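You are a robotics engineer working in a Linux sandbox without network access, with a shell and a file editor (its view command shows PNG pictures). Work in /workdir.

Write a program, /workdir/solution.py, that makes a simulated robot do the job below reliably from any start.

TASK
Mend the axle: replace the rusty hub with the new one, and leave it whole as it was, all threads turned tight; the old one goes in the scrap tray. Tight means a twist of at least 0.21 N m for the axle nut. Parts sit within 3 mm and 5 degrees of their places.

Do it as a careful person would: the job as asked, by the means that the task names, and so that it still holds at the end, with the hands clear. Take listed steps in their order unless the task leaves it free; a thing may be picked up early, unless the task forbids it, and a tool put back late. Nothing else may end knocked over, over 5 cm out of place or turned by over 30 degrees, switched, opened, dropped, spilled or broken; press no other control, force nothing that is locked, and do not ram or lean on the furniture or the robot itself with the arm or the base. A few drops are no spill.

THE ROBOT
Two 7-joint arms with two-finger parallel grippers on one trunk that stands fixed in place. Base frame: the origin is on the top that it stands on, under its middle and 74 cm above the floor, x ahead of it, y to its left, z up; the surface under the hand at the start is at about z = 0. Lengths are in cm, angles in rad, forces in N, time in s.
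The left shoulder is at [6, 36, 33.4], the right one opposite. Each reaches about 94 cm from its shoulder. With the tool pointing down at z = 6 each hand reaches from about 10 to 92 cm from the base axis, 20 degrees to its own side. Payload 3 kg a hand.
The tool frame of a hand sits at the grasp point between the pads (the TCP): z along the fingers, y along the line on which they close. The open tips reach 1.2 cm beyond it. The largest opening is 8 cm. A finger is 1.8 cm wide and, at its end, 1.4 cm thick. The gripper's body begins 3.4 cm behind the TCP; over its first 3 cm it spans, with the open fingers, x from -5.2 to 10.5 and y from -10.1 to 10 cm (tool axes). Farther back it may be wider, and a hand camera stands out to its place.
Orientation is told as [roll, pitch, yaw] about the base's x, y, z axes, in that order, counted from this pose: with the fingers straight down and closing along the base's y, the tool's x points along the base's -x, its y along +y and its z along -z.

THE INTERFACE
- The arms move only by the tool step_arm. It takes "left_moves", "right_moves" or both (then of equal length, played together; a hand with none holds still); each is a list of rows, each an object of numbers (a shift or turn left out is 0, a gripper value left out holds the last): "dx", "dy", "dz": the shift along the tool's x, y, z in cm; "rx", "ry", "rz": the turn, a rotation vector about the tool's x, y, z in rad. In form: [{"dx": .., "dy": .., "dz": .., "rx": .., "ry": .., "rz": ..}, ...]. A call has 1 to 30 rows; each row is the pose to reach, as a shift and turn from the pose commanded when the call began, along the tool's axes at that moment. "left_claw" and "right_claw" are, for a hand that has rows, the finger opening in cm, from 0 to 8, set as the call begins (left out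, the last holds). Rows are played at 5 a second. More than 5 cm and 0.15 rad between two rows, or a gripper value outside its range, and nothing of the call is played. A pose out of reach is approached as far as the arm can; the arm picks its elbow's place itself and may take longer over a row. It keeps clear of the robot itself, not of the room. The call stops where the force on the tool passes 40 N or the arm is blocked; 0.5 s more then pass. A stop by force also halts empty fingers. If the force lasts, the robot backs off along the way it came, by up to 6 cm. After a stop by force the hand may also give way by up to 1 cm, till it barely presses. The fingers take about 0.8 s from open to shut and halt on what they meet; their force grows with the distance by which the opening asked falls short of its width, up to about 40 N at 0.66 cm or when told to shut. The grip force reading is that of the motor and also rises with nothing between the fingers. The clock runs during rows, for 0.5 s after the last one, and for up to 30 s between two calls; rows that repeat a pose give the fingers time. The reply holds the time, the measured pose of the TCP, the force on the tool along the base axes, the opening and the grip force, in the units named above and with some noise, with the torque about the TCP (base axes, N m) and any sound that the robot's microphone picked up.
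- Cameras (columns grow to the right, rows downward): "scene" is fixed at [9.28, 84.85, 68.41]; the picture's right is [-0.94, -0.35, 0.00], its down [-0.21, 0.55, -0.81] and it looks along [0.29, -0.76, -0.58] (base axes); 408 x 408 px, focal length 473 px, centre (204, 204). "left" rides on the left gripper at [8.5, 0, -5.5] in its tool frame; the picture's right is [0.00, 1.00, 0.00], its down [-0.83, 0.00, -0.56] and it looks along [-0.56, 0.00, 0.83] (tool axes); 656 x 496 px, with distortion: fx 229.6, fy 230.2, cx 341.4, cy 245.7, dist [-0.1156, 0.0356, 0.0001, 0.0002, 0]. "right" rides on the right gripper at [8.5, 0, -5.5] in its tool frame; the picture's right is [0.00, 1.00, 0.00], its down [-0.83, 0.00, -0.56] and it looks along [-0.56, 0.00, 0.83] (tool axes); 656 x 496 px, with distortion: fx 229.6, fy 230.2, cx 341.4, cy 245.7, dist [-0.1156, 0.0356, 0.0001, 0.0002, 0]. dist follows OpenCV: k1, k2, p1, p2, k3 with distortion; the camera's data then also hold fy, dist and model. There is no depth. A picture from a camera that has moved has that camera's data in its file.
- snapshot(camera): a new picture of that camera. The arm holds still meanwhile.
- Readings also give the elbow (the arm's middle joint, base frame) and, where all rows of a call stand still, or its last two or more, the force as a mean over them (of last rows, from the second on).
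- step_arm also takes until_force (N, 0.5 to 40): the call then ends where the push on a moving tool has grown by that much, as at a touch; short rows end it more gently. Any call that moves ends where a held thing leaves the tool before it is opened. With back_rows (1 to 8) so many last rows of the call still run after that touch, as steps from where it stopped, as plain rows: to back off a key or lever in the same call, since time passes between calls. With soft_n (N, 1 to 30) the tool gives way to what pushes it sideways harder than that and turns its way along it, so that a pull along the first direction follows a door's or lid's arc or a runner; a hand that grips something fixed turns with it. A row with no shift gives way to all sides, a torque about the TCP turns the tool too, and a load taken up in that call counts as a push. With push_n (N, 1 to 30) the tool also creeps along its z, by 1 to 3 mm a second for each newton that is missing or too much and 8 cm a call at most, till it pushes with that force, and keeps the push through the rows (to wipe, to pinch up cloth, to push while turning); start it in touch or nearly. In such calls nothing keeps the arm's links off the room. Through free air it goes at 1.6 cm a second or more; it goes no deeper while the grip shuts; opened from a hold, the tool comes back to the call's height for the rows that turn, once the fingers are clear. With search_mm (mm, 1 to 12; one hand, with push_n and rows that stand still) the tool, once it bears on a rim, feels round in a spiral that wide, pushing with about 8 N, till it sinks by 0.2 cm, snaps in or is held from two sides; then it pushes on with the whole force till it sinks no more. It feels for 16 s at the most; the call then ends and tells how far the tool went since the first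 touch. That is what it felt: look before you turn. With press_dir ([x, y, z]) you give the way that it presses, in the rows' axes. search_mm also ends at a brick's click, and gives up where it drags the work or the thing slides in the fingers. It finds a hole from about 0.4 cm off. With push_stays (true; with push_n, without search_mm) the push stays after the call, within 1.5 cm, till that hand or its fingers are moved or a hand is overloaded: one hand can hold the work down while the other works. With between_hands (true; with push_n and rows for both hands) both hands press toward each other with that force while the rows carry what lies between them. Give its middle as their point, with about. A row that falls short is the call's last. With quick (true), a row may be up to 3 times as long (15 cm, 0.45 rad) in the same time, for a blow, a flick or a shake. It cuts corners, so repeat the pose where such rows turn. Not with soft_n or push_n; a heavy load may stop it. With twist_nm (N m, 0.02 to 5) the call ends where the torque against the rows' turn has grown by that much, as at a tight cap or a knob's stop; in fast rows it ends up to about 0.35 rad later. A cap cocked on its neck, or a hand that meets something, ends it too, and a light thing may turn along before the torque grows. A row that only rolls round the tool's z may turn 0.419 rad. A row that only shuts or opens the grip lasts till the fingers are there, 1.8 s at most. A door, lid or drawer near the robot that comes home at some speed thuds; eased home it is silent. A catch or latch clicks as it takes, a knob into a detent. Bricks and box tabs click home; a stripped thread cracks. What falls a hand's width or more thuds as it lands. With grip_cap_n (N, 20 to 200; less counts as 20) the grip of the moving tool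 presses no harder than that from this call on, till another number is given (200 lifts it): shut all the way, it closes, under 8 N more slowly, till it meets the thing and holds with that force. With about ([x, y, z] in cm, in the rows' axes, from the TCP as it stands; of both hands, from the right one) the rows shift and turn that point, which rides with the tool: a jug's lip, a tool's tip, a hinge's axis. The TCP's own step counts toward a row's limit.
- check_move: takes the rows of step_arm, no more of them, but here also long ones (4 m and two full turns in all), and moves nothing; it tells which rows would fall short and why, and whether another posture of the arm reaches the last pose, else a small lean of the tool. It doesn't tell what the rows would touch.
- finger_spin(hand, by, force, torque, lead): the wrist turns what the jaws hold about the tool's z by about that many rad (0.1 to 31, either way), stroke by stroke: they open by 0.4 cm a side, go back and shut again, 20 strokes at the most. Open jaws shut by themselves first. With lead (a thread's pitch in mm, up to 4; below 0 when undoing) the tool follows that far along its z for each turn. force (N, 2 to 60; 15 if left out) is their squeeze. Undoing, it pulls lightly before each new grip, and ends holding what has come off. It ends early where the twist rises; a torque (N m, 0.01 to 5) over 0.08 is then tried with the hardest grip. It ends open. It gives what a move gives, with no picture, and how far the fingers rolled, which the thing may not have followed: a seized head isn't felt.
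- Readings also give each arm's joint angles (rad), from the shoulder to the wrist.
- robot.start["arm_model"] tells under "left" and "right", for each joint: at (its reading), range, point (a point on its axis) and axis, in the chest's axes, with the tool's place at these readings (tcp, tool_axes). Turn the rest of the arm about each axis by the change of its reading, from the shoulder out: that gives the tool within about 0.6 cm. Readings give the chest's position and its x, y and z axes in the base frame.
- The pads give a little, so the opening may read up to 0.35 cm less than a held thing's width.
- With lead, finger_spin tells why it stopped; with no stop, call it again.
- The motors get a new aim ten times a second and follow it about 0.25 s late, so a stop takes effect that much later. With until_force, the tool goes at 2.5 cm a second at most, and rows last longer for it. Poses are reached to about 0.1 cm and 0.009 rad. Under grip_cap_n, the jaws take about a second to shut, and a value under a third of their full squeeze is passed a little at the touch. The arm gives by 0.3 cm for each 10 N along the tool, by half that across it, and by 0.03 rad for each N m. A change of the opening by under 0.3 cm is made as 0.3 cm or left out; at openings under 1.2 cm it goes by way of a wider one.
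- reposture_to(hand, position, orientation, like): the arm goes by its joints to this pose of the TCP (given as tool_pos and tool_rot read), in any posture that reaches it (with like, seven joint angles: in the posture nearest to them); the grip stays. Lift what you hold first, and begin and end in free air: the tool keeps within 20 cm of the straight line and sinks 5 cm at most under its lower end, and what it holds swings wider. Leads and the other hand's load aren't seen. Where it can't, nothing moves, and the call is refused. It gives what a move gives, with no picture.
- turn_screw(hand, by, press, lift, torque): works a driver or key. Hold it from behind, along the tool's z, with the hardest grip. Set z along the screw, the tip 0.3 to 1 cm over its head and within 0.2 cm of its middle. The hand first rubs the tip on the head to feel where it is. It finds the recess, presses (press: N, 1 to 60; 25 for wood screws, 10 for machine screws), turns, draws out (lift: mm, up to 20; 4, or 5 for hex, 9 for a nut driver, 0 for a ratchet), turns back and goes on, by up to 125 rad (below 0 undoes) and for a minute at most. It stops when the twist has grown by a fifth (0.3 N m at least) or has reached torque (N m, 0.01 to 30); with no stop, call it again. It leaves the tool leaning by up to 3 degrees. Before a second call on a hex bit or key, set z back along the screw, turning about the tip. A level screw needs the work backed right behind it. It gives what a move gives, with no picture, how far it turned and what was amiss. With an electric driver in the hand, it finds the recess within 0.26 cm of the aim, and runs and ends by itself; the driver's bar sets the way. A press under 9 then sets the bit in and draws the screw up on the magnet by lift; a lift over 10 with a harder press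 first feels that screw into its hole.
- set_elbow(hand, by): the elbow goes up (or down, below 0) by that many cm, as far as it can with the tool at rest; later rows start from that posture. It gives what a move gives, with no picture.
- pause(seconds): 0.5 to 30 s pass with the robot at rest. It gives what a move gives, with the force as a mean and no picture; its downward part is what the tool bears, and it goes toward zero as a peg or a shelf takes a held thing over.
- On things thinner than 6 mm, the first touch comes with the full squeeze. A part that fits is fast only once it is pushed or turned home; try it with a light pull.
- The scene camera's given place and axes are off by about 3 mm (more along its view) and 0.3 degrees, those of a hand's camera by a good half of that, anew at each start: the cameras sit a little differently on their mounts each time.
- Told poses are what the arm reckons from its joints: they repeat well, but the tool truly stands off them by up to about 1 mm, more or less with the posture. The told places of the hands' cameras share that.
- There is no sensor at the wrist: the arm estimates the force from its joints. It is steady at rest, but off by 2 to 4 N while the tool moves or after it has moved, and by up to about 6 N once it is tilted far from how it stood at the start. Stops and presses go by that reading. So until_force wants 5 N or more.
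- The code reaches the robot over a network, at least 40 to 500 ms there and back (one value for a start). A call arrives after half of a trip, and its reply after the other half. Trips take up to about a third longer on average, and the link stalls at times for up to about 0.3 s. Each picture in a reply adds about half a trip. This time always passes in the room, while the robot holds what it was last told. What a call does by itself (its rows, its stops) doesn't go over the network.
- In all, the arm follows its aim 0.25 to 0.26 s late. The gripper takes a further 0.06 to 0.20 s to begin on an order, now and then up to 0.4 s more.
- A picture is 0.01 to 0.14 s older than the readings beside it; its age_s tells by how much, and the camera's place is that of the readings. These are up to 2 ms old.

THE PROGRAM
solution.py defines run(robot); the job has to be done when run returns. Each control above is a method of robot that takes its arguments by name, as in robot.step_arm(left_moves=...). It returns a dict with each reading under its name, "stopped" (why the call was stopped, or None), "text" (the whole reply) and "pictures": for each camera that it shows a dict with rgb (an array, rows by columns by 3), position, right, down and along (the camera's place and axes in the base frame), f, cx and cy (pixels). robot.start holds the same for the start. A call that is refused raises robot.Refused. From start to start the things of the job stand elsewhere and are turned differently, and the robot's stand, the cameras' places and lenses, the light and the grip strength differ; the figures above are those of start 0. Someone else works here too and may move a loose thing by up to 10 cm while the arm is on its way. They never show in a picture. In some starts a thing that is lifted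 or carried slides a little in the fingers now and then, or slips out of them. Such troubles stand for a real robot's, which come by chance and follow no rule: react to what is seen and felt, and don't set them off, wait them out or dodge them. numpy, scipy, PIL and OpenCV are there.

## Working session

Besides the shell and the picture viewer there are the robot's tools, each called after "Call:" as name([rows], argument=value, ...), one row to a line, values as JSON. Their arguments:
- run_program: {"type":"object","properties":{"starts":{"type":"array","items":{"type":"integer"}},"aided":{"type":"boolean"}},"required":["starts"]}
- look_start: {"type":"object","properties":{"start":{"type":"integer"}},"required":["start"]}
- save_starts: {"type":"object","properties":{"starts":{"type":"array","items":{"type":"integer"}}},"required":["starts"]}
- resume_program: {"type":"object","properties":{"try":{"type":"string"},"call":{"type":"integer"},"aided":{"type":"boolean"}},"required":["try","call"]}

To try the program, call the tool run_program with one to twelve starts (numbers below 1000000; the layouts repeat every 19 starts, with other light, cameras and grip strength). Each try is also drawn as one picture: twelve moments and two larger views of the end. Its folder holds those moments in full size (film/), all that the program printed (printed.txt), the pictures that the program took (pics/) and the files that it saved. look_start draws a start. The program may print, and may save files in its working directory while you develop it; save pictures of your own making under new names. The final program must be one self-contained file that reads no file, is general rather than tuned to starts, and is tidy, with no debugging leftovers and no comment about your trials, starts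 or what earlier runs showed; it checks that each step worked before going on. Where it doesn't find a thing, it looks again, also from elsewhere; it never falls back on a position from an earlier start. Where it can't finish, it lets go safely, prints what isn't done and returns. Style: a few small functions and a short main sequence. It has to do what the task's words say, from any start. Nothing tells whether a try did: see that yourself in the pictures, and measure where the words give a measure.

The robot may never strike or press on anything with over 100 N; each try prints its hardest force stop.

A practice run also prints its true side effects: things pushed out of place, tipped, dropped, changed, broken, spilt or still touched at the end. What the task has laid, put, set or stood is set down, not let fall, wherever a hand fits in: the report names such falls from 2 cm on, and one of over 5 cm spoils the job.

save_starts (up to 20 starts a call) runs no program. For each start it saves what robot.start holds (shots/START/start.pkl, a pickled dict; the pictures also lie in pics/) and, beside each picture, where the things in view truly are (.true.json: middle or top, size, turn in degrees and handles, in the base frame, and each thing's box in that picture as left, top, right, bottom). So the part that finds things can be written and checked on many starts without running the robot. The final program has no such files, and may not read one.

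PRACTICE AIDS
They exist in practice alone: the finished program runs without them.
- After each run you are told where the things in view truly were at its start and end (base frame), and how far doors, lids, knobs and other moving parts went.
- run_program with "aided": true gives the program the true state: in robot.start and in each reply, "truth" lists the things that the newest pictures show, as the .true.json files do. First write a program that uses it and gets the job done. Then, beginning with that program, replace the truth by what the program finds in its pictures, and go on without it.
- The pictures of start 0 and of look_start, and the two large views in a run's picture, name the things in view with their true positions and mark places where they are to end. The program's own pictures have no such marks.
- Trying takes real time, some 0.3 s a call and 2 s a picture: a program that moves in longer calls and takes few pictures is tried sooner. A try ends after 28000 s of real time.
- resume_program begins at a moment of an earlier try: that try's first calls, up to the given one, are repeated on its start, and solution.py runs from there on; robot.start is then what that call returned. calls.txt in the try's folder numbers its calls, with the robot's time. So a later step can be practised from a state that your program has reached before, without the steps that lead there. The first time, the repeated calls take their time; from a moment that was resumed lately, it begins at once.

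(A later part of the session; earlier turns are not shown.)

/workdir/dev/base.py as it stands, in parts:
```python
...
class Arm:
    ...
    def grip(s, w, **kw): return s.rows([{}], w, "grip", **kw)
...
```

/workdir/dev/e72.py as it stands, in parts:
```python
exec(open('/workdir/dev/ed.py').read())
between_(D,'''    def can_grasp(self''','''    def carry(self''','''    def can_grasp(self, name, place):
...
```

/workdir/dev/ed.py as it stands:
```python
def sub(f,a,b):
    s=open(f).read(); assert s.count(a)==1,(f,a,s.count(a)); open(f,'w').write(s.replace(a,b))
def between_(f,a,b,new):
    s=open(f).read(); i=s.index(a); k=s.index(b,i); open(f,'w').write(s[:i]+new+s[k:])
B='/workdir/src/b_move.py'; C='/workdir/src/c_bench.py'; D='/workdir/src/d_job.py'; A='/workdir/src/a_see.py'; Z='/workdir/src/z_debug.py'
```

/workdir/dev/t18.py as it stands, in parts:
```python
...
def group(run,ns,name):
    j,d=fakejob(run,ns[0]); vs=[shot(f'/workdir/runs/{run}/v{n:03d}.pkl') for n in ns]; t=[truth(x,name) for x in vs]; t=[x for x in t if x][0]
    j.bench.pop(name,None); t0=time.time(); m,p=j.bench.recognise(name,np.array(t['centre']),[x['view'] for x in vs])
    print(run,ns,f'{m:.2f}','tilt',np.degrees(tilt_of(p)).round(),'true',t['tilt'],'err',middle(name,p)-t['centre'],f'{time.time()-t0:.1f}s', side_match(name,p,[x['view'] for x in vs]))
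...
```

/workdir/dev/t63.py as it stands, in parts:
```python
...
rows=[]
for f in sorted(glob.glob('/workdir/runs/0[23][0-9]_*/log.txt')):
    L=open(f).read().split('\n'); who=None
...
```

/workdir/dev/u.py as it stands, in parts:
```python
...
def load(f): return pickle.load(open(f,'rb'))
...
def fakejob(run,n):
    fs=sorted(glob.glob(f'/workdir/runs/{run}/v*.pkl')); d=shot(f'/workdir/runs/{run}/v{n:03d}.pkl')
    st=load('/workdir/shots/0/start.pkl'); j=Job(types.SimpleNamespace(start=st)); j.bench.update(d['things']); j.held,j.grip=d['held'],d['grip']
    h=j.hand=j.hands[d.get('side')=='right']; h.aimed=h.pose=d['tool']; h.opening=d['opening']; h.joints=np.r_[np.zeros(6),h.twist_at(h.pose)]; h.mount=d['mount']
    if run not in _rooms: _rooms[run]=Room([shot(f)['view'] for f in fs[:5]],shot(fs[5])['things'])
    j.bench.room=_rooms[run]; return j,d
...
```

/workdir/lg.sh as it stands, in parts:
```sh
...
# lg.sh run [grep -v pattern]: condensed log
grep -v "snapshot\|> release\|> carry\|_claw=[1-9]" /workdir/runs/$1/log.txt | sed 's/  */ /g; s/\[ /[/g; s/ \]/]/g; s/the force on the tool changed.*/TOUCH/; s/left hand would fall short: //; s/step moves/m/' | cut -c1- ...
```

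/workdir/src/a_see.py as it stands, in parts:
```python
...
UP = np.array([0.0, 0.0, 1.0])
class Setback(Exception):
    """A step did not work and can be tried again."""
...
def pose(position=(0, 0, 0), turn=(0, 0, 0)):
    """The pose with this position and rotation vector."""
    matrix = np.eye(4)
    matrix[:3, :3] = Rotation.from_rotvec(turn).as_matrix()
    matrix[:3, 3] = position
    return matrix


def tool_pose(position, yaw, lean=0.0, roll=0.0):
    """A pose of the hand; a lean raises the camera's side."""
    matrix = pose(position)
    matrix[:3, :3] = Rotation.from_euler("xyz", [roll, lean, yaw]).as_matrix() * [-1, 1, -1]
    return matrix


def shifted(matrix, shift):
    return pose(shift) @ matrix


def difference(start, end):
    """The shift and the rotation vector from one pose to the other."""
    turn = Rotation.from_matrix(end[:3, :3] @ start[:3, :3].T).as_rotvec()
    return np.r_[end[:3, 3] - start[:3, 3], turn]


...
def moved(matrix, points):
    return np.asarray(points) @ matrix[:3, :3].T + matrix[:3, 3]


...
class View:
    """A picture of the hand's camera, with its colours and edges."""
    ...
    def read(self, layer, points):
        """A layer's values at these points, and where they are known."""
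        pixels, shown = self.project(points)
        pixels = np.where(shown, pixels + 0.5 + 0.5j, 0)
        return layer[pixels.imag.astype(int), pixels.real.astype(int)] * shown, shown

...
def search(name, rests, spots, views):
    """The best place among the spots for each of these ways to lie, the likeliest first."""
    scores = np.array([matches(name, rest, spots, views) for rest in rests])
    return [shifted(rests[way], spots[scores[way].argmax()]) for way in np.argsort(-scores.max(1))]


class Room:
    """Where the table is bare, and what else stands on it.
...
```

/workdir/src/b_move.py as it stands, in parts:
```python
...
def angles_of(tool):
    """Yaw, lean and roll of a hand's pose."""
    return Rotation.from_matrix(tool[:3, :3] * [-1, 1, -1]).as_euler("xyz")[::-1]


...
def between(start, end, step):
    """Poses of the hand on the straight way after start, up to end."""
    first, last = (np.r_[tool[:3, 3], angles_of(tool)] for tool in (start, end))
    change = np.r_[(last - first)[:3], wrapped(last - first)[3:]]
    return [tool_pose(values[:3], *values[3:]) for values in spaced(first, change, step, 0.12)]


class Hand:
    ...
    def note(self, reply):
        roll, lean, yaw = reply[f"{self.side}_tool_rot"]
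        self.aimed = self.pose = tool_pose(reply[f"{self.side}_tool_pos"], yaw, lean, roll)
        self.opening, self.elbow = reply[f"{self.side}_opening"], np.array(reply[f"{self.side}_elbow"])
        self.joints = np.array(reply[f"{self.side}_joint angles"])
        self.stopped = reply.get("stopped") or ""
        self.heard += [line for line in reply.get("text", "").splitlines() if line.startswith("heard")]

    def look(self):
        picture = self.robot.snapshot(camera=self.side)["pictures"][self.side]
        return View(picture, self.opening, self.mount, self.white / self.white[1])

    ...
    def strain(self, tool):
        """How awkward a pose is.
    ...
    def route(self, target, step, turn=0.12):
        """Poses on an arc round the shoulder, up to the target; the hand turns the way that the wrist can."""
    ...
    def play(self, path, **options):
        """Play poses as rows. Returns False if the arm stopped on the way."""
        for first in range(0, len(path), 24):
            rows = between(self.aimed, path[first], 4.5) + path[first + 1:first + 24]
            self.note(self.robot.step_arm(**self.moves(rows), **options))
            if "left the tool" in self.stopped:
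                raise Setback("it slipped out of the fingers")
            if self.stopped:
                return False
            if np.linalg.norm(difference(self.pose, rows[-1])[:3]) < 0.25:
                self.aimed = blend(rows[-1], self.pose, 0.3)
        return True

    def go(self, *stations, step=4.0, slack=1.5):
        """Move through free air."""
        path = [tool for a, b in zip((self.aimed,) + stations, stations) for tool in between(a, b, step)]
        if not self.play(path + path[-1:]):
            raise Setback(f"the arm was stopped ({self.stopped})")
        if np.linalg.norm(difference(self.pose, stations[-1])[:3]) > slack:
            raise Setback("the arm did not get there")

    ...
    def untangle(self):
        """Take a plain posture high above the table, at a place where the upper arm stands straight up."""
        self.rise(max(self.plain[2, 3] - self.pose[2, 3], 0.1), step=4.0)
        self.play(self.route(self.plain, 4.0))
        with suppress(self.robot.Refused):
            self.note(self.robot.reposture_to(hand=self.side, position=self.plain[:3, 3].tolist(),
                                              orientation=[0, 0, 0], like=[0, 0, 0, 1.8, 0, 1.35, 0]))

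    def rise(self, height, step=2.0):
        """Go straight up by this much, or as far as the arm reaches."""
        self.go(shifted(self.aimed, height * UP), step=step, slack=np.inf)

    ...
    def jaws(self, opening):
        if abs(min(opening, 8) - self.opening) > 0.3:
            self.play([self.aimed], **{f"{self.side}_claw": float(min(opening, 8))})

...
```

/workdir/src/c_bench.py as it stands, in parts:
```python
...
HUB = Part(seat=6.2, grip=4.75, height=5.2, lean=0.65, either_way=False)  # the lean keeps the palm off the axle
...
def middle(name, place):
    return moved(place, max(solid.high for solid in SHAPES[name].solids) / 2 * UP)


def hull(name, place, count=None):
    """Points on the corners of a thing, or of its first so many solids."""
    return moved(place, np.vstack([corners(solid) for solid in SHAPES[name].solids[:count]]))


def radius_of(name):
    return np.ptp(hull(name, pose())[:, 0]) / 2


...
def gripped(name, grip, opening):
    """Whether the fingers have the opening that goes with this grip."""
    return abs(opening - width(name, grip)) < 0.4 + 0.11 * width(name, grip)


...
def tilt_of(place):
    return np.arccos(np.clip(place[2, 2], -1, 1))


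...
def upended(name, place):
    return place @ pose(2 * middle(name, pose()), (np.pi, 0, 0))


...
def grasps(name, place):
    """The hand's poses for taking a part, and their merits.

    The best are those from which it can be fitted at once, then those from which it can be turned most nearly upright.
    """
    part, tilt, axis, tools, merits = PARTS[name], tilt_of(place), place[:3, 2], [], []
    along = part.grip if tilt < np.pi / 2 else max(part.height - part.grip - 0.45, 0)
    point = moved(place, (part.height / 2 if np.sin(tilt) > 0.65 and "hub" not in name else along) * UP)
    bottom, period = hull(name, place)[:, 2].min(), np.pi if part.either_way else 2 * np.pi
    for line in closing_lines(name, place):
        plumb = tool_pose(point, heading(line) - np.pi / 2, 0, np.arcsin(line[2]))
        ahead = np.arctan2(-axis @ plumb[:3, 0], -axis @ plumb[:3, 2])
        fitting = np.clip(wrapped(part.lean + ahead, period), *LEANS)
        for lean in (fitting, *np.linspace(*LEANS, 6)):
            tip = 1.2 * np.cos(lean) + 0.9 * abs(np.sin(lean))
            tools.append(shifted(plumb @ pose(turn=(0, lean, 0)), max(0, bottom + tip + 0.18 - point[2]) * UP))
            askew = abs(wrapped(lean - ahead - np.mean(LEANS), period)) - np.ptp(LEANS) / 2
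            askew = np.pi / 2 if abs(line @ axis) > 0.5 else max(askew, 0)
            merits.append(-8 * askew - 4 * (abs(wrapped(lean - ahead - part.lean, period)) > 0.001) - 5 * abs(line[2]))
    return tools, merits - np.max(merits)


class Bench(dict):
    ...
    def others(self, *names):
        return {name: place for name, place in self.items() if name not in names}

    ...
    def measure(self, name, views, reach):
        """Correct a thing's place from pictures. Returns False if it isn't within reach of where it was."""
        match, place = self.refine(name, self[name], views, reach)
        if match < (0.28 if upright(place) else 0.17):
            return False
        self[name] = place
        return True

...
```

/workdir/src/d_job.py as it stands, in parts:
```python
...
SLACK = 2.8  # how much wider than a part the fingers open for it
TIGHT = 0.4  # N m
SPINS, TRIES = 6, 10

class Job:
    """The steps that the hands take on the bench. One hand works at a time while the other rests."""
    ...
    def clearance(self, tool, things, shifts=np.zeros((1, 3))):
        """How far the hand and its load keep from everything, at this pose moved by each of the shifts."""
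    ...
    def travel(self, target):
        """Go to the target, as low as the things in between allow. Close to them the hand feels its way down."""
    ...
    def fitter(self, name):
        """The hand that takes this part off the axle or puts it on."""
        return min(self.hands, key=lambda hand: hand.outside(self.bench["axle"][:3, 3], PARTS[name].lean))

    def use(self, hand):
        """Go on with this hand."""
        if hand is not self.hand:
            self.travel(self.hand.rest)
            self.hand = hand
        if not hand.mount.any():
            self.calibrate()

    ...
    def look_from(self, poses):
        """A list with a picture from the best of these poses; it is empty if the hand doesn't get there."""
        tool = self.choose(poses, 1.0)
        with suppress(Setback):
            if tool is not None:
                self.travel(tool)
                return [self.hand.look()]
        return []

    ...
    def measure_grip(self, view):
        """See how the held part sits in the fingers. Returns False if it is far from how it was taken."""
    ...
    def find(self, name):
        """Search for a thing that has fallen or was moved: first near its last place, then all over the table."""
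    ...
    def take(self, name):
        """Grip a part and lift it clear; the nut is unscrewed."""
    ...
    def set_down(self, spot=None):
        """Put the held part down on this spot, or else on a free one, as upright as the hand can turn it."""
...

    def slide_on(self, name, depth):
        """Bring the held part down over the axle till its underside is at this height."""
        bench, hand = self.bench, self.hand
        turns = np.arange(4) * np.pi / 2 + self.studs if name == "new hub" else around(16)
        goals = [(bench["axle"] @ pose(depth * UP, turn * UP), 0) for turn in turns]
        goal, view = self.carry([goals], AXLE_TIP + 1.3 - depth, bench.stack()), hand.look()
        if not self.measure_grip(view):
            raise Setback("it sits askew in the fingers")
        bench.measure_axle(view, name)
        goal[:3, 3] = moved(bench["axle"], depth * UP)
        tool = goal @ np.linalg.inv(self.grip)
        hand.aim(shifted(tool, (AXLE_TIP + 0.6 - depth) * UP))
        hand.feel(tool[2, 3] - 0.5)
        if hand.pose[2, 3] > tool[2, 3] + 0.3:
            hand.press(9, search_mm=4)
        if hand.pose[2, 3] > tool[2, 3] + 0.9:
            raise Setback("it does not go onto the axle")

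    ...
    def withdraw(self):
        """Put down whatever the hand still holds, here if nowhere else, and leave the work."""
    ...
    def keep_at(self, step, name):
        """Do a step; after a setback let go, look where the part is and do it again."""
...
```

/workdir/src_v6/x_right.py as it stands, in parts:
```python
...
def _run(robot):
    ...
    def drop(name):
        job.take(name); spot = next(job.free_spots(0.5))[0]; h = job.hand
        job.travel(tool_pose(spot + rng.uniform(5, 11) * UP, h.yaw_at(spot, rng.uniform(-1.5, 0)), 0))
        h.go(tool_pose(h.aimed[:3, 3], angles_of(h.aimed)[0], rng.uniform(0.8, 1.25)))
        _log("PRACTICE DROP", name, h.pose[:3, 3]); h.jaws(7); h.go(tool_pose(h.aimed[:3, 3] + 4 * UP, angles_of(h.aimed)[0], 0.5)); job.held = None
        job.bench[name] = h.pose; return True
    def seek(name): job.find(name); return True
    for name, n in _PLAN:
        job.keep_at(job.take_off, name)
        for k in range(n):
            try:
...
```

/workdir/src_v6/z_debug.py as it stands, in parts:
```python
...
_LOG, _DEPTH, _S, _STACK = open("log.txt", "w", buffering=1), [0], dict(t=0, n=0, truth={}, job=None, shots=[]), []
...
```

```bash
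cd /workdir && cat > dev/t65.py <<'E'
import glob,re,collections
c=collections.defaultdict(list)
for f in sorted(glob.glob('/workdir/runs/03[78]_*/log.txt')+glob.glob('/workdir/runs/040_*/log.txt')):
    d=None
    for l in open(f):
        m=re.search(r'PRACTICE DROP (.*) at \[\s*(\S+)\s+(\S+)\s+(\S+?)\s*\]',l)
        if m: d=m.groups()
        m=re.search(r'< find (.*?) None at \[\s*(\S+)\s+(\S+)\s+(\S+?)\s*\].*true tilt (\d+)',l)
        if m and d:
            c[d[0]].append((int(m.group(5)),float(d[3]),f.split('/')[-2][:3]+f.split('/')[-2][9:])); d=None
for k,v in c.items():
    print(k,len(v),collections.Counter('up' if t<8 else 'lean' if t<70 else 'side' if t<110 else 'over' for t,_,_ in v))
print([x for x in c['new hub'] if x[0]>70])
E
python3 dev/t65.py
cat > dev/t66.py <<'E'
exec(open('/workdir/dev/u.py').read())
for run,name,lo in (('040_start136','spacer',352),('040_start138','cap',122)):
    n=min(int(f[-7:-4]) for f in glob.glob(f'/workdir/runs/{run}/v*.pkl') if int(f[-7:-4])>lo)
    j,d=fakejob(run,n); b=j.bench; print(run,{k:middle(k,v).round(1).tolist() for k,v in b.items()})
    tools,mer=grasps(name,b[name])
    for gone in ([],['cap'] if name=='spacer' else ['new hub']):
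      for h in j.hands:
        j.hand=h; h.opening=min(8,2*radius_of(name)+SLACK)
        r=[(j.clearance(t,b.others(name,*gone),np.arange(0,9,2)[:,None]*UP).min(),h.strain(t),m,angles_of(t)) for t,m in zip(tools,mer)]
        r.sort(key=lambda x:-x[0]); print(' ',gone,h.side,[f"g{x[0]:.1f} s{x[1]:.1f} m{x[2]:.0f} y{x[3][0]:.1f} l{x[3][1]:.1f}" for x in r[:4]])
E
python3 dev/t66.py; grep -B1 "SETBACK the \(fingers\|hand\) met" runs/040_start136/log.txt runs/040_start138/log.txt | grep step | sed 's/  */ /g; s/.*start//; s/\/log.txt//' | cut -c1-130
```

```text
nut 34 Counter({'up': 16, 'side': 9, 'over': 8, 'lean': 1})
cap 34 Counter({'over': 13, 'side': 12, 'up': 7, 'lean': 2})
spacer 45 Counter({'up': 29, 'over': 14, 'lean': 2})
rusty hub 18 Counter({'up': 10, 'lean': 4, 'over': 4})
new hub 33 Counter({'up': 17, 'over': 10, 'lean': 6})
[(180, 21.84, '040141'), (180, 8.97, '040141'), (180, 6.74, '040141'), (180, 6.56, '040141'), (180, 22.16, '040143'), (161, 16.0, '040143'), (180, 22.0, '040144'), (180, 6.7, '040144'), (180, 8.36, '040144'), (180, 7.99, '040144')]
040_start136 {'rusty hub': [41.4, -12.3, 3.0], 'new hub': [30.0, 9.1, 8.9], 'tray': [41.2, -12.2, 1.3], 'axle': [30.0, 9.0, 7.6], 'cap': [25.6, -11.0, 2.1], 'nut': [15.0, -9.7, 0.7], 'spacer': [29.7, -3.0, 0.4]}
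  [] left ['g-0.8 s0.1 m-4 y-0.8 l0.4', 'g-1.1 s0.1 m-4 y-0.8 l0.6', 'g-1.2 s0.4 m-4 y-0.4 l0.6', 'g-1.2 s4.7 m-4 y1.6 l-0.1']
  [] right ['g-0.8 s3.4 m-4 y-0.8 l0.4', 'g-1.1 s3.1 m-4 y-0.8 l0.6', 'g-1.2 s0.8 m-4 y-0.4 l0.6', 'g-1.2 s2.8 m-4 y1.6 l-0.1']
  ['cap'] left ['g-0.4 s0.1 m-4 y-0.8 l0.4', 'g-0.9 s9.8 m-4 y-2.7 l0.6', 'g-1.0 s0.1 m-4 y-0.8 l0.6', 'g-1.2 s0.4 m-4 y-0.4 l0.6']
  ['cap'] right ['g-0.4 s3.4 m-4 y-0.8 l0.4', 'g-0.8 s10.8 m-4 y-2.7 l0.9', 'g-0.9 s7.7 m-4 y-2.7 l0.6', 'g-1.0 s3.1 m-4 y-0.8 l0.6']
040_start138 {'tray': [24.0, -17.2, 1.5], 'new hub': [44.4, 18.2, 2.9], 'rusty hub': [27.5, 6.3, 8.7], 'axle': [27.5, 6.3, 7.5], 'spacer': [27.5, 6.3, 11.8], 'nut': [27.5, 6.3, 12.9], 'cap': [38.8, 12.1, 2.3]}
  [] left ['g-2.5 s0.1 m-4 y-0.9 l0.4', 'g-2.5 s3.5 m0 y2.3 l-0.4', 'g-2.5 s3.5 m0 y2.3 l-0.4', 'g-2.6 s3.5 m-2 y2.3 l-0.1']
  [] right ['g-2.6 s2.4 m-4 y-0.9 l0.4', 'g-2.6 s1.1 m-2 y2.3 l-0.1', 'g-2.6 s2.4 m-6 y-0.9 l0.1', 'g-2.7 s1.1 m0 y2.3 l-0.4']
  ['new hub'] left ['g-1.9 s0.1 m-4 y-0.9 l0.4', 'g-2.4 s3.5 m0 y2.3 l-0.4', 'g-2.4 s3.5 m0 y2.3 l-0.4', 'g-2.6 s3.5 m-2 y2.3 l-0.1']
  ['new hub'] right ['g-2.6 s2.4 m-4 y-0.9 l0.4', 'g-2.6 s1.1 m-2 y2.3 l-0.1', 'g-2.6 s2.4 m-6 y-0.9 l0.1', 'g-2.7 s1.1 m0 y2.3 l-0.4']
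136-212 636.1 step moves=7 force=8 [27.9 -3.41 2.13] [ 0. -0.14 0.78] F [-1. -3. 1.] op 6.41 the force on the tool changed by as m
136-230 674.5 step moves=7 force=8 [27.88 -3.36 2.16] [ 0. -0.14 0.78] F [-1. 0. 0.] op 6.41 the force on the tool changed by as m
136-263 751.7 stepR moves=8 force=8 [27.64 -3.3 1.73] [-0.01 -0. 1.96] F [-1. -2. 2.] op 6.38 the force on the tool changed by as 
136-334 904.7 step moves=7 force=8 [29.76 -2.99 2.2 ] [ 0. 0.38 -0.78] F [-3. -2. 2.] op 6.38 the force on the tool changed by as 
136-363 977.3 step moves=7 force=8 [29.7 -2.96 2.17] [ 0.01 0.38 -0.78] F [-1. -0. -0.] op 6.38 the force on the tool changed by a
136-394 1053.7 step moves=5 force=8 [29.65 -2.98 4.96] [ 0. 0.38 -1.57] F [-1. -1. 2.] op 6.38 the force on the tool changed by as
136-408 1085.9 step moves=16 force=8 [29.66 -2.91 5.81] [ 0. 0.01 -1.96] F [-1. -2. 4.] op 6.38 q [ 0.7 0.3 0.3 2.5 -0.3 0.3 -0.7]
136-439 1160.7 step moves=5 force=8 [29.76 -3.06 4.96] [ 0. 0.38 -1.56] F [-0. -3. 2.] op 6.38 the force on the tool changed by as
138- 86 140.8 step moves=14 force=8 [38.72 12.14 7.49] [-0.01 0.38 -0.88] F [-1. -1. 2.] op 7.5 q [ 0.1 0.3 0.5 2.4 -0.3 0.8 0. ] 
138-104 163.0 step moves=14 force=8 [38.76 12.06 7.38] [-0.01 0.37 -0.89] F [-0. 0. 2.] op 7.5 q [ 0.1 0.3 0.5 2.4 -0.3 0.8 0. ] t
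138-139 215.8 step moves=14 force=8 [38.82 12.03 7.18] [-0.02 -0.15 -0.88] F [-2. 0. 4.] op 7.5 q [-0. 0.2 0.5 2.7 -0.5 0.1 0.1] t
138-173 271.0 step moves=14 force=8 [38.93 11.81 7.31] [-0.01 -0.14 -0.89] F [-2. -0. 3.] op 7.5 q [-0. 0.2 0.5 2.7 -0.6 0.1 0.2] 
138-211 332.3 stepR moves=14 force=8 [38.79 12.18 7.51] [ 0. -0.4 2.25] F [-2. 1. 0.] op 7.5 q [ 0.8 0.5 0.1 2.1 0.7 0.5 -1.9] the
138-254 409.4 stepR moves=14 force=8 [38.71 12.11 7.47] [ 0.01 -0.4 2.24] F [-1. 1. 1.] op 7.5 q [ 0.6 0.5 0.4 2.1 0.5 0.5 -1.8] t
138-295 485.0 stepR moves=14 force=8 [38.85 12.11 7.29] [0. 0.12 2.25] F [-1. -0. 1.] op 7.5 q [ 0.7 0.5 0.3 2. -0.4 0.6 -0.9] the
138-335 559.5 stepR moves=14 force=8 [38.74 12.07 7.23] [0.01 0.12 2.25] F [-2. -0. 1.] op 7.5 q [ 0.5 0.6 0.5 2. -0.6 0.7 -0.8] t
138-371 633.2 stepR moves=11 force=8 [38.64 12.18 8.4 ] [0.02 0.63 2.25] F [-2. -0. -0.] op 7.5 the force on the tool changed by a
```

```bash
cd /workdir && cat > dev/e73.py <<'E'
exec(open('/workdir/dev/ed.py').read())
sub(B,'''            rows = between(self.aimed, path[first], 4.5) + path[first + 1:first + 24]
            self.note(''','''            rows = between(self.aimed, path[first], 4.5) + path[first + 1:first + 24]
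            if len(rows) > 28:
                raise Setback("the arm did not get there")
            self.note(''')
sub(B,'''        self.play(self.route(self.plain, 4.0))
        with suppress(self.robot.Refused):
''','''        with suppress(Setback):
            self.go(*self.route(self.plain, 4.0))
        with suppress(self.robot.Refused):
''')
sub(C,'''    bottom, period = hull(name, place)[:, 2].min(), np.pi if part.either_way else 2 * np.pi
''','''    bottom, period = hull(name, place)[:, 2].min(), np.pi if part.either_way or "hub" in name else 2 * np.pi
''')
sub(D,'SPINS, TRIES = 6, 10','MEETING = (42, 0, 34)  # where one hand passes a part to the other\nSPINS, TRIES = 6, 16')
sub(D,'''    def slide_on(self, name, depth):''','''    def turn_over(self, name):
        """Right an upturned hub: one hand holds it out sideways, and the other takes it by its top."""
        for hand in self.hands:
            self.use(hand)
        self.take(name)
        giver, taker = self.hand, self.hands[self.hand is self.hands[0]]
        lean = (np.arctan2(-self.grip[0, 2], self.grip[2, 2]) + HUB.lean - np.pi) / 2
        self.travel(tool_pose(MEETING, -giver.sign * np.pi / 2, lean))
        self.measure_grip(giver.look())
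        try:
            self.hand, self.held = taker, None
            self.reach_across(name, lean)
        except (Setback, self.robot.Refused):
            taker.jaws(8)
            taker.go(shifted(taker.aimed, 10 * self.bench[name][:3, 2]), taker.rest, slack=np.inf)
            self.hand, self.held = giver, name
            raise
        self.held, self.grip = name, np.linalg.inv(taker.pose) @ self.bench[name]
        giver.jaws(8)
        giver.go(shifted(giver.aimed, -10 * self.bench[name][:3, 2]))
        giver.go(*giver.route(giver.rest, 4.0))
        self.set_down()

    def reach_across(self, name, lean):
        """Grip the hub that the other hand holds out, with the fingers between its studs."""
        bench, hand = self.bench, self.hand
        tool = tool_pose(moved(bench[name], HUB.grip * UP), -hand.sign * np.pi / 2, lean)
        hand.jaws(8)
        hand.go(*hand.route(shifted(tool, 8 * bench[name][:3, 2]), 4.0))
        for gap in (4, 0):
            if not bench.measure(name, [hand.look()], 0.5):
                raise Setback("it is no longer there")
            tools = [bench[name] @ tool_pose((HUB.grip + gap) * UP, turn * np.pi / 2, HUB.lean) for turn in range(4)]
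            hand.go(min(tools, key=lambda other: np.linalg.norm(difference(tool, other)[3:])), step=1.0)
        hand.jaws(0)
        if not gripped(name, np.linalg.inv(hand.pose) @ bench[name], hand.opening):
            raise Setback("the fingers did not get hold of it")

    def slide_on(self, name, depth):''')
sub(D,'''            return True
        self.take(name)
        if self.hand is not self.fitter(name)''','''            return True
        if name == "new hub" and tilt_of(self.bench[name]) > np.pi / 2:
            self.turn_over(name)
        self.take(name)
        if self.hand is not self.fitter(name)''')
E
python3 dev/e73.py; cat src/x_right.py src/x_flip.py; cat > /tmp/c.py <<'E'
exec(open('/workdir/dev/u.py').read())
P=upended('new hub',pose((40,20,0)))
for t,m in zip(*grasps('new hub',P)):
    if m>-0.5:
        g=np.linalg.inv(t)@P; l=np.arctan2(-g[0,2],g[2,2]); lean=(l+HUB.lean-np.pi)/2
        A_=tool_pose((42,0,34),-np.pi/2,lean); H=A_@g; T=tool_pose(moved(H,HUB.grip*UP),np.pi/2,lean)
        print(angles_of(t),t[:3,3],l,lean,H[:3,2],angles_of(np.linalg.inv(H)@T)); break
E
python3 /tmp/c.py; grep -n "" runs/040_start144/calls.txt | sed -n '296,312p' | cut -c1-100; grep "< find new hub\|DROP" runs/040_start14[134]/log.txt | sed 's/  */ /g; s/.*start//' | cut -c1-100 | grep -A1 "DROP new"| head -20
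```

```text
# ======== practice: drop the cap and the nut again and again, and set them upright
def _run(robot):
    job = Job(robot); job.survey(); rng = np.random.default_rng(int(robot.start['pictures']['left']['rgb'].sum()) % 100000)
    def drop(name):
        job.take(name); spot = next(job.free_spots(0.5))[0]; h = job.hand
        job.travel(tool_pose(spot + rng.uniform(5, 11) * UP, h.yaw_at(spot, rng.uniform(-1.5, 0)), 0))
        h.go(tool_pose(h.aimed[:3, 3], angles_of(h.aimed)[0], rng.uniform(0.8, 1.25)))
        _log("PRACTICE DROP", name, h.pose[:3, 3]); h.jaws(7); h.go(tool_pose(h.aimed[:3, 3] + 4 * UP, angles_of(h.aimed)[0], 0.5)); job.held = None
        job.bench[name] = h.pose; return True
    def seek(name): job.find(name); return True
    for name, n in _PLAN:
        job.keep_at(job.take_off, name)
        for k in range(n):
            try:
                job.keep_at(drop, name); t0 = _S['t']; job.keep_at(seek, name); t1 = _S['truth'].get(name, {}).get('tilt')
                job.keep_at(job.take_off, name)
                print(name, k, 'from', t1, 'to', _S['truth'][name].get('tilt'), f"{_S['t'] - t0:.0f}s")
            except (Setback, GiveUp) as e:
                print(name, k, 'FAILED', e); job.withdraw(); return
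    job.withdraw()
_PLAN = [("cap", 2), ("nut", 3)]


# ======== practice: turn the nut and the spacer over, then mount them
def _run(robot):
    job = Job(robot); b = job.bench; job.survey()
    for n in ('cap', 'nut', 'spacer'): job.keep_at(job.take_off, n)
    for n in ('nut', 'spacer'):
        PARTS[n] = PARTS[n]._replace(either_way=False)
        b[n] = resting(n, b[n] @ pose(turn=(np.pi, 0, 0)), b[n][:3, 3] * [1, 1, 0])
        job.keep_at(job.take_off, n); job.hand.look(); _log('TRUE', _S['truth'][n])
    for n in ('spacer', 'nut', 'cap'): job.keep_at(job.put_on, n)
[-1.57  0.65  0.  ] [40.  20.   5.2] 0.6500000000000006 -0.9207963267948962 [ 0. -1.  0.] [ 1.57  0.65 -0.  ]
296:296 767.0 s step_arm
297:297 769.7 s step_arm
298:298 772.6 s step_arm
299:299 774.6 s reposture_to
300:300 776.0 s step_arm
301:301 776.1 s check_move
302:302 778.3 s step_arm
303:303 778.3 s snapshot
304:304 783.0 s check_move
305:305 785.4 s step_arm
306:306 785.5 s snapshot
307:307 785.6 s check_move
308:308 788.0 s step_arm
309:309 788.0 s snapshot
310:310 788.1 s check_move
311:311 793.1 s step_arm
312:312 793.2 s snapshot
141/log.txt:150 426.5 PRACTICE DROP new hub at [27.18 15.83 18.64]
141/log.txt:170 462.8 < find new hub None at [ 3.35 20.1 2.64] yaw -12 tilt 0 ERR [-14.15 -0.5 0.04]
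141/log.txt:211 554.3 PRACTICE DROP new hub at [34.99 14.11 21.84]
141/log.txt:231 591.7 < find new hub None at [34.98 14.09 8.76] yaw -18 tilt 180 ERR [-0.02 0.09 -0.
--
141/log.txt:285 727.9 PRACTICE DROP new hub at [40.07 49.73 8.97]
141/log.txt:305 763.7 < find new hub None at [40.75 55.67 2.49] yaw 166 tilt 180 ERR [-0.05 0.07 -0.
141/log.txt:314 787.4 PRACTICE DROP new hub at [40.72 55.64 6.74]
141/log.txt:334 819.4 < find new hub None at [40.79 55.65 2.51] yaw 52 tilt 180 ERR [-0.01 0.05 -0.0
141/log.txt:344 843.2 PRACTICE DROP new hub at [40.67 55.6 6.56]
141/log.txt:364 873.7 < find new hub None at [40.81 55.43 2.5 ] yaw -159 tilt 180 ERR [ 0.01 -0.17 -
--
143/log.txt:149 437.3 PRACTICE DROP new hub at [32.74 4.22 22.16]
143/log.txt:167 474.6 < find new hub None at [13.53 2.82 2.49] yaw 19 tilt 180 ERR [ 0.03 0.02 -0.11
--
143/log.txt:267 703.3 PRACTICE DROP new hub at [29.36 10.81 16. ]
143/log.txt:287 749.7 < find new hub None at [32.92 16.54 2.97] yaw 6 tilt 180 ERR [-0.08 0.54 -0.33
--
144/log.txt:185 512.5 PRACTICE DROP new hub at [47.67 13.46 10.03]
144/log.txt:211 563.8 < find new hub None at [46.58 13.54 3.61] yaw -28 tilt 26 ERR [-0.02 0.14 0.01
```

```bash
cd /workdir && cat > dev/e74.py <<'E'
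exec(open('/workdir/dev/ed.py').read())
sub(B,'''    def rise(self, height, step=2.0):''','''    def back_off(self, shift):
        """Let go of something high above the table, draw back by this shift and go to rest."""
        self.jaws(8)
        self.go(shifted(self.aimed, shift), slack=np.inf)
        self.go(*self.route(self.rest, 4.0))

    def rise(self, height, step=2.0):''')
sub(D,'''            taker.jaws(8)
            taker.go(shifted(taker.aimed, 10 * self.bench[name][:3, 2]), taker.rest, slack=np.inf)
            self.hand, self.held = giver, name
''','''            self.hand, self.held = giver, name
            taker.back_off(10 * self.bench[name][:3, 2])
''')
sub(D,'''        giver.jaws(8)
        giver.go(shifted(giver.aimed, -10 * self.bench[name][:3, 2]))
        giver.go(*giver.route(giver.rest, 4.0))
''','''        giver.back_off(-10 * self.bench[name][:3, 2])
''')
E
python3 dev/e74.py
cat > src/x_resume.py <<'E'


# ======== practice: go on from a moment of an earlier try (not part of the final program)
import glob as _glob
def _run(robot):
    run_, n, first = _FROM
    fs = [f for f in sorted(_glob.glob(f'/workdir/runs/{run_}/v*.pkl')) if int(f[-7:-4]) <= n]
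    ds = [pickle.load(open(f, 'rb')) for f in fs]
    def view(d): return View(dict(d['pic'], rgb=cv2.imdecode(d['png'], 1)), d['opening'], d['mount'], d['white'])
    real = robot.start
    robot.start = dict(real, pictures={s: dict(rgb=np.ones((496, 656, 3))) for s in ('left', 'right')})
    job = Job(robot); _S['job'] = job
    for h in job.hands:
        mine = [d for d in ds if d['side'] == h.side]
        h.white = (mine or ds)[-1]['white']
        if mine: h.mount[:] = mine[-1]['mount']
    d = ds[-1]; job.hand = job.hands[d['side'] == 'right']; job.bench.update(d['things']); job.studs = d['studs']
    job.bench.room = Room([view(x) for x in ds[:5]], ds[5]['things']); job.loose = {'nut', 'cap'}
    steps = [(job.take_off, "cap"), (job.take_off, "nut"), (job.take_off, "spacer"), (job.scrap, "rusty hub"),
             (job.put_on, "new hub"), (job.put_on, "spacer"), (job.put_on, "nut"), (job.put_on, "cap")][first]
    try:
        if _UNTANGLE: job.hand.untangle()
        job.find(steps[0][1])
        for s in steps: job.keep_at(*s)
        print("done")
    except (GiveUp, Setback, robot.Refused) as e: print("STOPPED", e)
    job.withdraw()
_UNTANGLE = False
E
grep "< find new hub" runs/040_start144/log.txt | cut -c1-130; echo "_FROM = ('040_start144', 312, slice(4, 5))" > /tmp/from.py; ./mk.sh src/z_debug.py src/x_resume.py /tmp/from.py
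```

```text
156  456.4     < find new hub None at [41.36 35.22  2.63] yaw -171 tilt 0 ERR [-0.04  0.12  0.03] true tilt 0 yaw 9.0 cpu 40
211  563.8   < find new hub None at [46.58 13.54  3.61] yaw -28 tilt 26 ERR [-0.02  0.14  0.01] true tilt 26 yaw 64.0 cpu 82
242  628.2   < find new hub None at [46.25 13.4   3.63] yaw -21 tilt 27 ERR [0.05 0.1  0.03] true tilt 27 yaw 72.0 cpu 106
281  733.9   < find new hub None at [55.5  14.43  2.48] yaw -33 tilt 180 ERR [ 0.    0.13 -0.12] true tilt 180 yaw -158.0 cpu 173
312  793.1   < find new hub None at [55.66 14.04  2.47] yaw 31 tilt 180 ERR [-0.04  0.14 -0.13] true tilt 180 yaw -164.0 cpu 194
345  858.0       < find new hub None at [49.03 13.98  2.46] yaw -13 tilt 180 ERR [ 0.03  0.08 -0.14] true tilt 180 yaw 87.0 cpu 21
378  924.2   < find new hub None at [52.75 13.54  2.47] yaw -6 tilt 180 ERR [ 3.75 -0.36 -0.13] true tilt 180 yaw 87.0 cpu 240
410  993.6   < find new hub None at [50.56 13.64  2.47] yaw -1 tilt 180 ERR [ 1.56 -0.26 -0.13] true tilt 180 yaw 87.0 cpu 262
444 1060.0       < find new hub None at [52.39 13.89  2.48] yaw -5 tilt 180 ERR [-0.01  0.09 -0.12] true tilt 180 yaw 71.0 cpu 285
1477 solution.py
```

Call:
resume_program(try="040_start144", call=312, aided=true)

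```text
start 144: the program ran to its end; ended at 1113 s after 157 calls; force stops 1, the hardest at 43 N; side effects: none; picture: runs/041_start144/film.png
truly, at the start (base frame, cm): new hub middle [32.0, 32.1, 2.6], turned 7.0 degrees; dust cap middle [35.0, 14.0, 13.7], turned -90.0 degrees; rusty hub middle [35.0, 14.0, 8.8], turned -90.0 degrees; scrap tray top [24.1, -15.2, 0.4], turned -120.0 degrees; wheel hub leaflet middle [58.5, 48.4, 13.3], turned -89.0 degrees; rust loosener can middle [68.0, -29.0, 11.0], turned -110.0 degrees
truly, at the end (base frame, cm): new hub middle [35.0, 14.0, 8.8], turned -92.0 degrees; thrust spacer middle [53.5, -7.5, 0.5], turned -125.0 degrees; axle nut middle [53.6, 2.9, 0.7], turned -64.0 degrees; dust cap middle [41.7, -2.6, 2.2], turned -79.0 degrees; rusty hub middle [23.9, -15.4, 3.0], turned -147.0 degrees; scrap tray top [24.0, -15.2, 0.4], turned -120.0 degrees; scrap tray middle [24.0, -15.2, 1.8], turned -120.0 degrees; wheel hub leaflet middle [58.5, 48.4, 13.3], turned -89.0 degrees
new hub: it is no longer there
new hub: the arm was stopped (stopped in row 2 (right hand): the force on the tool passed its limit at 43 N (the readings are from after the stop); the commanded pose is now the measured one)
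done
```

```bash
cd /workdir && grep -v "> release\|> carry" runs/041_start144/log.txt | sed 's/  */ /g; s/\[ /[/g; s/ \]/]/g; s/the force on the tool changed.*/TOUCH/; s/step moves/m/; s/true tilt/T/' | awk '$1>=38' | grep -v "snapshot\|> check\|> take\|> put_on" | cut -c1-175 | head -90
```

```text
 38 887.6 m=2 [50.87 12.16 8.04] [-0. -0.4 0.99] F [-0. 2. -12.] op 5.8 
 39 888.6 m=2 [50.82 12.15 7.97] [-0. -0.4 0.98] F [-0. 2. -12.] op 5.8 
 40 891.8 m=14 force=8 [50.86 12.12 6.01] [-0. -0.4 0.98] F [-1. 0. -11.] op 5.8 q [-1.8 -0.6 2.4 2.4 -0. 0.4 1.7] TOUCH
 41 892.8 m=1 _claw=7.4 [50.87 12.11 6.02] [-0. -0.4 0.98] F [-0. 0. -1.] op 7.4 
 42 894.4 m=5 [50.82 12.15 12.98] [-0. -0.4 0.98] F [0. 3. -2.] op 7.4 
 43 894.4 measure new hub True m=0.26 at [50.93 12.95 2.53] yaw 108 tilt 180 ERR [-0.07 0.75 -0.07] T 180 yaw -79.0
 44 894.4 measure new hub True m=0.70 at [51. 12.3 2.44] yaw 113 tilt 180 ERR [0. 0.1 -0.16] T 180 yaw -79.0
 44 894.4 > turn_over new hub 
 45 897.5 m=9 [50.83 12.24 43.04] [-0. -0.4 0.98] F [-0. 2. -1.] op 7.4 
 46 900.1 m=10 [59.97 24.05 42.93] [-0. 0. 0.] F [-1. 1. 0.] op 7.4 
 47 903.8 repo [59.96 24.06 43.09] [0. 0. -0.] F [0. 1. -1.] op 7.4 q [-0.2 -0. 0.4 1.8 0. 1.3 0.2] 
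 48 908.6 m=21 [31.98 59.93 47.86] [-0. 0. 0.7] F [1. 1. -0.] op 7.4 q [-0.6 -0.7 -0.1 2.3 -0.1 1.5 0.] 
 49 909.6 stepR moves=2 [32.05 -59.98 48.08] [-0. -0. -0.7] F [1. 0. -2.] op 8.01 
 50 910.5 m=1 _claw=8 [32.01 59.92 47.85] [-0. 0. 0.7] F [1. 1. -0.] op 7.99 
 52 916.1 m=24 [51.97 17.1 25.05] [-0. 0.6 -0.3] F [-1. 2. -1.] op 7.99 q [0. 0.3 0.4 1.8 -0. 1.6 0.1] 
 53 918.1 m=7 [51.03 12.26 8.19] [0.01 0.65 -0.37] F [-2. 2. 2.] op 7.99 
 54 918.1 measure new hub True m=0.84 at [51.05 12.25 2.58] yaw 144 tilt 180 ERR [0.05 0.05 -0.02] T 180 yaw -79.0
 55 919.7 m=3 [51.08 12.23 8.43] [0. 0.65 -0.23] F [-3. 2. -0.] op 7.99 
 56 922.0 m=9 force=8 [51.11 12.26 5.16] [0. 0.65 -0.23] F [-3. 2. -1.] op 7.99 
 57 922.0 measure new hub True m=0.84 at [51.03 12.23 2.59] yaw 149 tilt 180 ERR [0.03 0.03 -0.01] T 180 yaw -79.0
 58 923.4 m=2 [51.09 12.27 5.17] [0. 0.65 -0.15] F [-2. 1. -0.] op 7.99 
 59 925.0 m=1 _claw=0 [51.08 12.24 5.16] [0. 0.65 -0.15] F [-2. 2. -0.] op 5.88 
 60 926.0 m=2 [51.02 12.26 6.65] [0. 0.65 -0.15] F [-3. 1. -12.] op 5.8 
 61 931.5 m=23 [42.03 0.03 34.02] [0.01 -0.92 -1.57] F [1. 2. -13.] op 5.8 q [0.3 -0.3 0.3 2.5 1.4 0.8 -1.9] 
 62 931.5 grip new hub True e=0.58 change [-0.03 0.09 0.18 -0.02 0. 0.03] at [42.09 -2.71 33.87] yaw 1 tilt 90 ERR [0.09 0.09 0.07] T 92 yaw -180.0
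 63 936.7 stepR moves=22 [42.1 -12.89 33.69] [0. -0.91 1.57] F [2. -1. -0.] op 8.01 q [1.2 -0.7 -0.9 2.7 0.5 0.6 -1.6] 
 64 936.7 measure new hub True m=0.60 at [41.93 -2.8 33.63] yaw -180 tilt 90 ERR [-0.07 -0.1 -0.07] T 94 yaw -179.0
 65 938.9 stepR moves=6 [41.91 -8.95 33.61] [0.44 -0.87 1.23] F [2. -1. -0.] op 8.01 
 66 938.9 measure new hub True m=0.57 at [41.91 -2.82 33.61] yaw 180 tilt 90 ERR [-0.09 -0.12 -0.09] T 94 yaw -179.0
 67 940.8 stepR moves=5 [41.92 -5. 33.54] [0.43 -0.88 1.23] F [2. -1. -1.] op 8.01 
 68 942.5 stepR moves=1 _claw=0 [41.89 -5. 33.52] [0.43 -0.88 1.23] F [2. -1. -1.] op 5.2 
 69 943.4 stepR moves=1 _claw=8 [42.08 -5.15 33.25] [0.42 -0.87 1.22] F [6. -2. -3.] op 5.19 
 70 945.3 stepR moves=4 [41.86 -4.89 33.3] [0.42 -0.87 1.24] F [1. 0. -7.] op 5.02 
 71 950.3 stepR moves=22 [41.86 -4.88 33.31] [0.42 -0.87 1.24] F [1. 0. -7.] op 5.02 
 71 950.3 > set_down new hub 
 73 956.4 stepR moves=22 [45.62 -16.29 6.61] [0. 0.65 0.59] F [1. 10. 6.] op 5.02 q [1.1 0.6 -0.6 2.1 0.3 1.2 -0.3] 
 74 957.6 set_R by=20 [45.65 -16.39 6.57] [0. 0.65 0.59] F [0. 9. 3.] op 5.02 q [0.8 0.5 -0.3 2.1 0.1 1.2 -0.2] 
 75 957.6 grip new hub False e=-0.01 change [0. 0. 0. 0. 0. 0.] at [45.71 -16.34 4.39] yaw -146 tilt 0 ERR [2.11 1.36 -1.51] T 89 yaw 124.0
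 76 958.8 stepR moves=2 [45.7 -16.37 6.54] [0. 0.65 0.59] F [3. 10. 16.] op 5.02 
 77 959.7 stepR moves=2 [45.77 -16.33 6.46] [0. 0.64 0.59] F [7. 12. 29.] op 5.02 
 78 960.7 stepR moves=2 [45.64 -16.44 6.26] [0. 0.64 0.59] F [1. 5. -2.] op 5.02 the force on the tool passed its limit at 43 N (the readings
 78 960.7 SETBACK the arm was stopped (stopped in row 2 (right hand): the force on the tool passed its limit at 43 N (the readings are from after the stop); the commanded pose
 78 960.7 > recover new hub 
 79 961.7 stepR moves=2 [45.49 -16.5 7.39] [0. 0.64 0.59] F [2. 3. -8.] op 5.02 
 79 961.7 > set_down new hub 
 81 963.6 stepR moves=2 [45.43 -16.55 6.37] [0. 0.65 0.59] F [2. 3. -6.] op 5.02 
 82 963.6 grip new hub False e=0.01 change [0. 0. 0. 0. 0. 0.] at [45.49 -16.49 4.19] yaw -146 tilt 0 ERR [1.99 1.31 -1.81] T 90 yaw 124.0
 83 964.8 stepR moves=2 [45.47 -16.49 6.22] [0. 0.65 0.59] F [1. 5. -0.] op 5.02 
 84 966.1 stepR moves=13 force=8 [45.52 -16.45 6.19] [0. 0.66 0.59] F [2. 2. -1.] op 5.02 q [0.8 0.6 -0.3 2.1 0.1 1.2 -0.2] TOUCH
 85 967.0 stepR moves=1 _claw=6.62 [45.46 -16.53 6.19] [0. 0.66 0.59] F [3. 2. -2.] op 6.61 
 86 968.2 stepR moves=3 [45.48 -16.57 10.23] [0. 0.66 0.59] F [2. 4. -3.] op 6.61 
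 87 968.2 measure new hub False m=0.00 at [45.54 -16.43 2.6] yaw -146 tilt 0 ERR [9.84 7.87 -0.5] T 11 yaw 151.0
 87 968.2 > find new hub 
 88 969.6 stepR moves=1 _claw=8 [45.48 -16.56 10.21] [0. 0.66 0.59] F [2. 4. -3.] op 8.01 
 90 971.6 stepR moves=7 [47.72 -15.35 26.05] [-0. 0.6 0.46] F [2. 1. -4.] op 8.01 
 93 980.3 stepR moves=14 [33.29 -21.03 15.63] [0. 0. -0.82] F [2. 2. 1.] op 8.01 q [0.6 -0.4 -0.1 3. -0.1 0.5 1.4] 
 96 985.5 stepR moves=22 [36.02 -28. 15.59] [0. 0. 1.58] F [1. 2. -1.] op 8.01 q [0.9 -0.5 -0.8 3. -0.6 0.6 -0.9] 
 97 986.6 set_R by=20 [36.02 -28.01 15.6] [0. 0. 1.58] F [-0. 2. -1.] op 8.01 q [0.7 -0.4 -0.6 3. -0.4 0.6 -1.] 
100 989.9 stepR moves=13 [39.95 -24.61 15.7] [0. -0. 2.98] F [1. 0. 0.] op 8.01 q [1.1 -0.3 -0.9 2.8 -0.5 0.6 -2.3] 
101 989.9 refines [36. -24. 0.] 0.53/180 0.53/0 0.53/0 0.53/0 0.52/0 0.67/169 0.63/12 0.77/11 0.48/167 0.77/11 0.47/168 => 1.00 [35.62 -24.32 3.14] 3
101 989.9 < find new hub None at [35.62 -24.32 3.14] yaw -30 tilt 11 ERR [-0.08 -0.02 0.04] T 11 yaw 151.0 cpu 47
102 989.9 measure new hub True m=0.80 at [35.64 -24.32 3.14] yaw -30 tilt 11 ERR [-0.06 -0.02 0.04] T 11 yaw 151.0
103 1008.8 stepR moves=24 [38.1 -50.81 39.53] [-0.01 -0. 0.38] F [2. 2. -2.] op 8.01 q [0.1 -0.7 -0.5 2.5 -0.3 1.3 -0.5] 
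104 1011.5 stepR moves=11 [31.89 -59.98 47.95] [0.01 -0. -0.7] F [2. 3. -1.] op 8.01 
105 1012.5 set_R by=20 [31.92 -59.97 47.95] [0.01 -0. -0.7] F [2. 2. -1.] op 8.01 q [-0.3 -0.7 -0.3 2.3 -0.2 1.5 0.2] 
106 1012.5 check: NO left hand would fall short: row 5, 6, 7 (row 5: the arm would meet the robot's body; short by 4.5 cm and 1.257 rad; another postur
108 1018.2 m=24 [56.96 23.95 30.92] [0. -0.07 0.06] F [-0. 1. -0.] op 7.99 q [-0.6 -0.1 0.9 2.2 0.1 0.9 0.2] 
109 1023.6 m=24 [36.06 -24.5 9.29] [0. -0.14 -0.52] F [1. 0. -0.] op 7.99 q [0.5 0.8 0.7 1.7 -0.9 0.8 1.1] 
110 1024.9 set_ by=20 [36.06 -24.51 9.3] [0. -0.14 -0.52] F [1. 1. 1.] op 7.99 q [0.7 0.7 0.4 1.8 -0.6 0.7 1.] 
111 1024.9 measure new hub True m=0.74 at [35.85 -24.16 3.12] yaw -29 tilt 11 ERR [0.15 0.14 0.02] T 11 yaw 151.0
112 1026.3 m=2 [36.17 -24.32 9.37] [0. -0.14 -0.51] F [1. -0. 1.] op 7.99 
113 1029.0 m=11 force=8 [36.19 -24.35 5.2] [0. -0.14 -0.51] F [2. 2. -1.] op 7.99 
114 1029.0 measure new hub True m=0.62 at [35.85 -24.16 3.11] yaw -40 tilt 11 ERR [0.15 0.14 0.01] T 11 yaw 151.0
115 1030.6 m=3 [36.21 -24.34 5.25] [-0.02 -0.14 -0.69] F [1. 0. -1.] op 7.99 
116 1032.3 m=1 _claw=0 [36.2 -24.37 5.28] [-0.03 -0.14 -0.69] F [1. 0. -1.] op 5.1 
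117 1034.0 m=2 [36.21 -24.43 6.72] [-0.02 -0.14 -0.69] F [1. 1. -14.] op 5.02 
117 1034.0 > set_down new hub 
119 1040.8 m=24 [50.83 3.07 7.85] [-0. -0.28 0.51] F [1. 1. -13.] op 5.02 q [0.7 0.4 -0.1 2.2 -0.6 0.4 1.7] 
120 1044.0 m=10 [51.94 14.01 6.22] [0. -0.33 0.98] F [0. -0. -13.] op 5.02 
121 1044.0 grip new hub True e=0.56 change [-0.02 0.02 0.15 -0. 0. 0.01] at [52.02 14.06 3.92] yaw 56 tilt 0 ERR [0.02 0.16 0.02] T 0 yaw -109.0
122 1045.2 m=2 [51.88 13.97 6.08] [-0.01 -0.33 0.99] F [2. 0. -13.] op 5.02 
123 1047.5 m=14 force=8 [51.89 13.95 4.94] [-0.01 -0.34 0.99] F [2. 1. -11.] op 5.02 q [1. 0.5 -0.4 2.3 -0.4 0.4 1.9] TOUCH
124 1048.5 m=1 _claw=6.62 [51.9 13.95 4.96] [-0.01 -0.34 0.99] F [1. 0. -2.] op 6.61 
125 1049.6 m=3 [51.92 13.92 8.42] [-0.01 -0.33 0.99] F [-0. 1. -2.] op 6.61 
125 1049.6 > find new hub 
126 1050.6 m=1 _claw=8 [51.92 13.92 8.41] [-0.01 -0.33 0.99] F [-0. 1. -2.] op 8.01 
128 1054.5 m=16 [54.17 12.99 26.02] [-0.01 0.6 -0.45] F [-2. 3. -1.] op 8.01 q [0.5 0.4 -0.1 1.7 0. 1.7 -0.] 
131 1062.1 m=10 [48.11 12.96 15.67] [-0. 0. 0.25] F [0. 2. -0.] op 8.01 
134 1064.7 m=9 [48.85 16.46 15.65] [0. -0.01 -0.65] F [2. 1. -1.] op 8.01 
137 1068.9 m=17 [55.32 16.33 15.63] [-0. 0. -2.54] F [0. 2. -1.] op 8.01 q [0.3 0.2 0. 2.3 -0. 0.6 -2.1] 
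```

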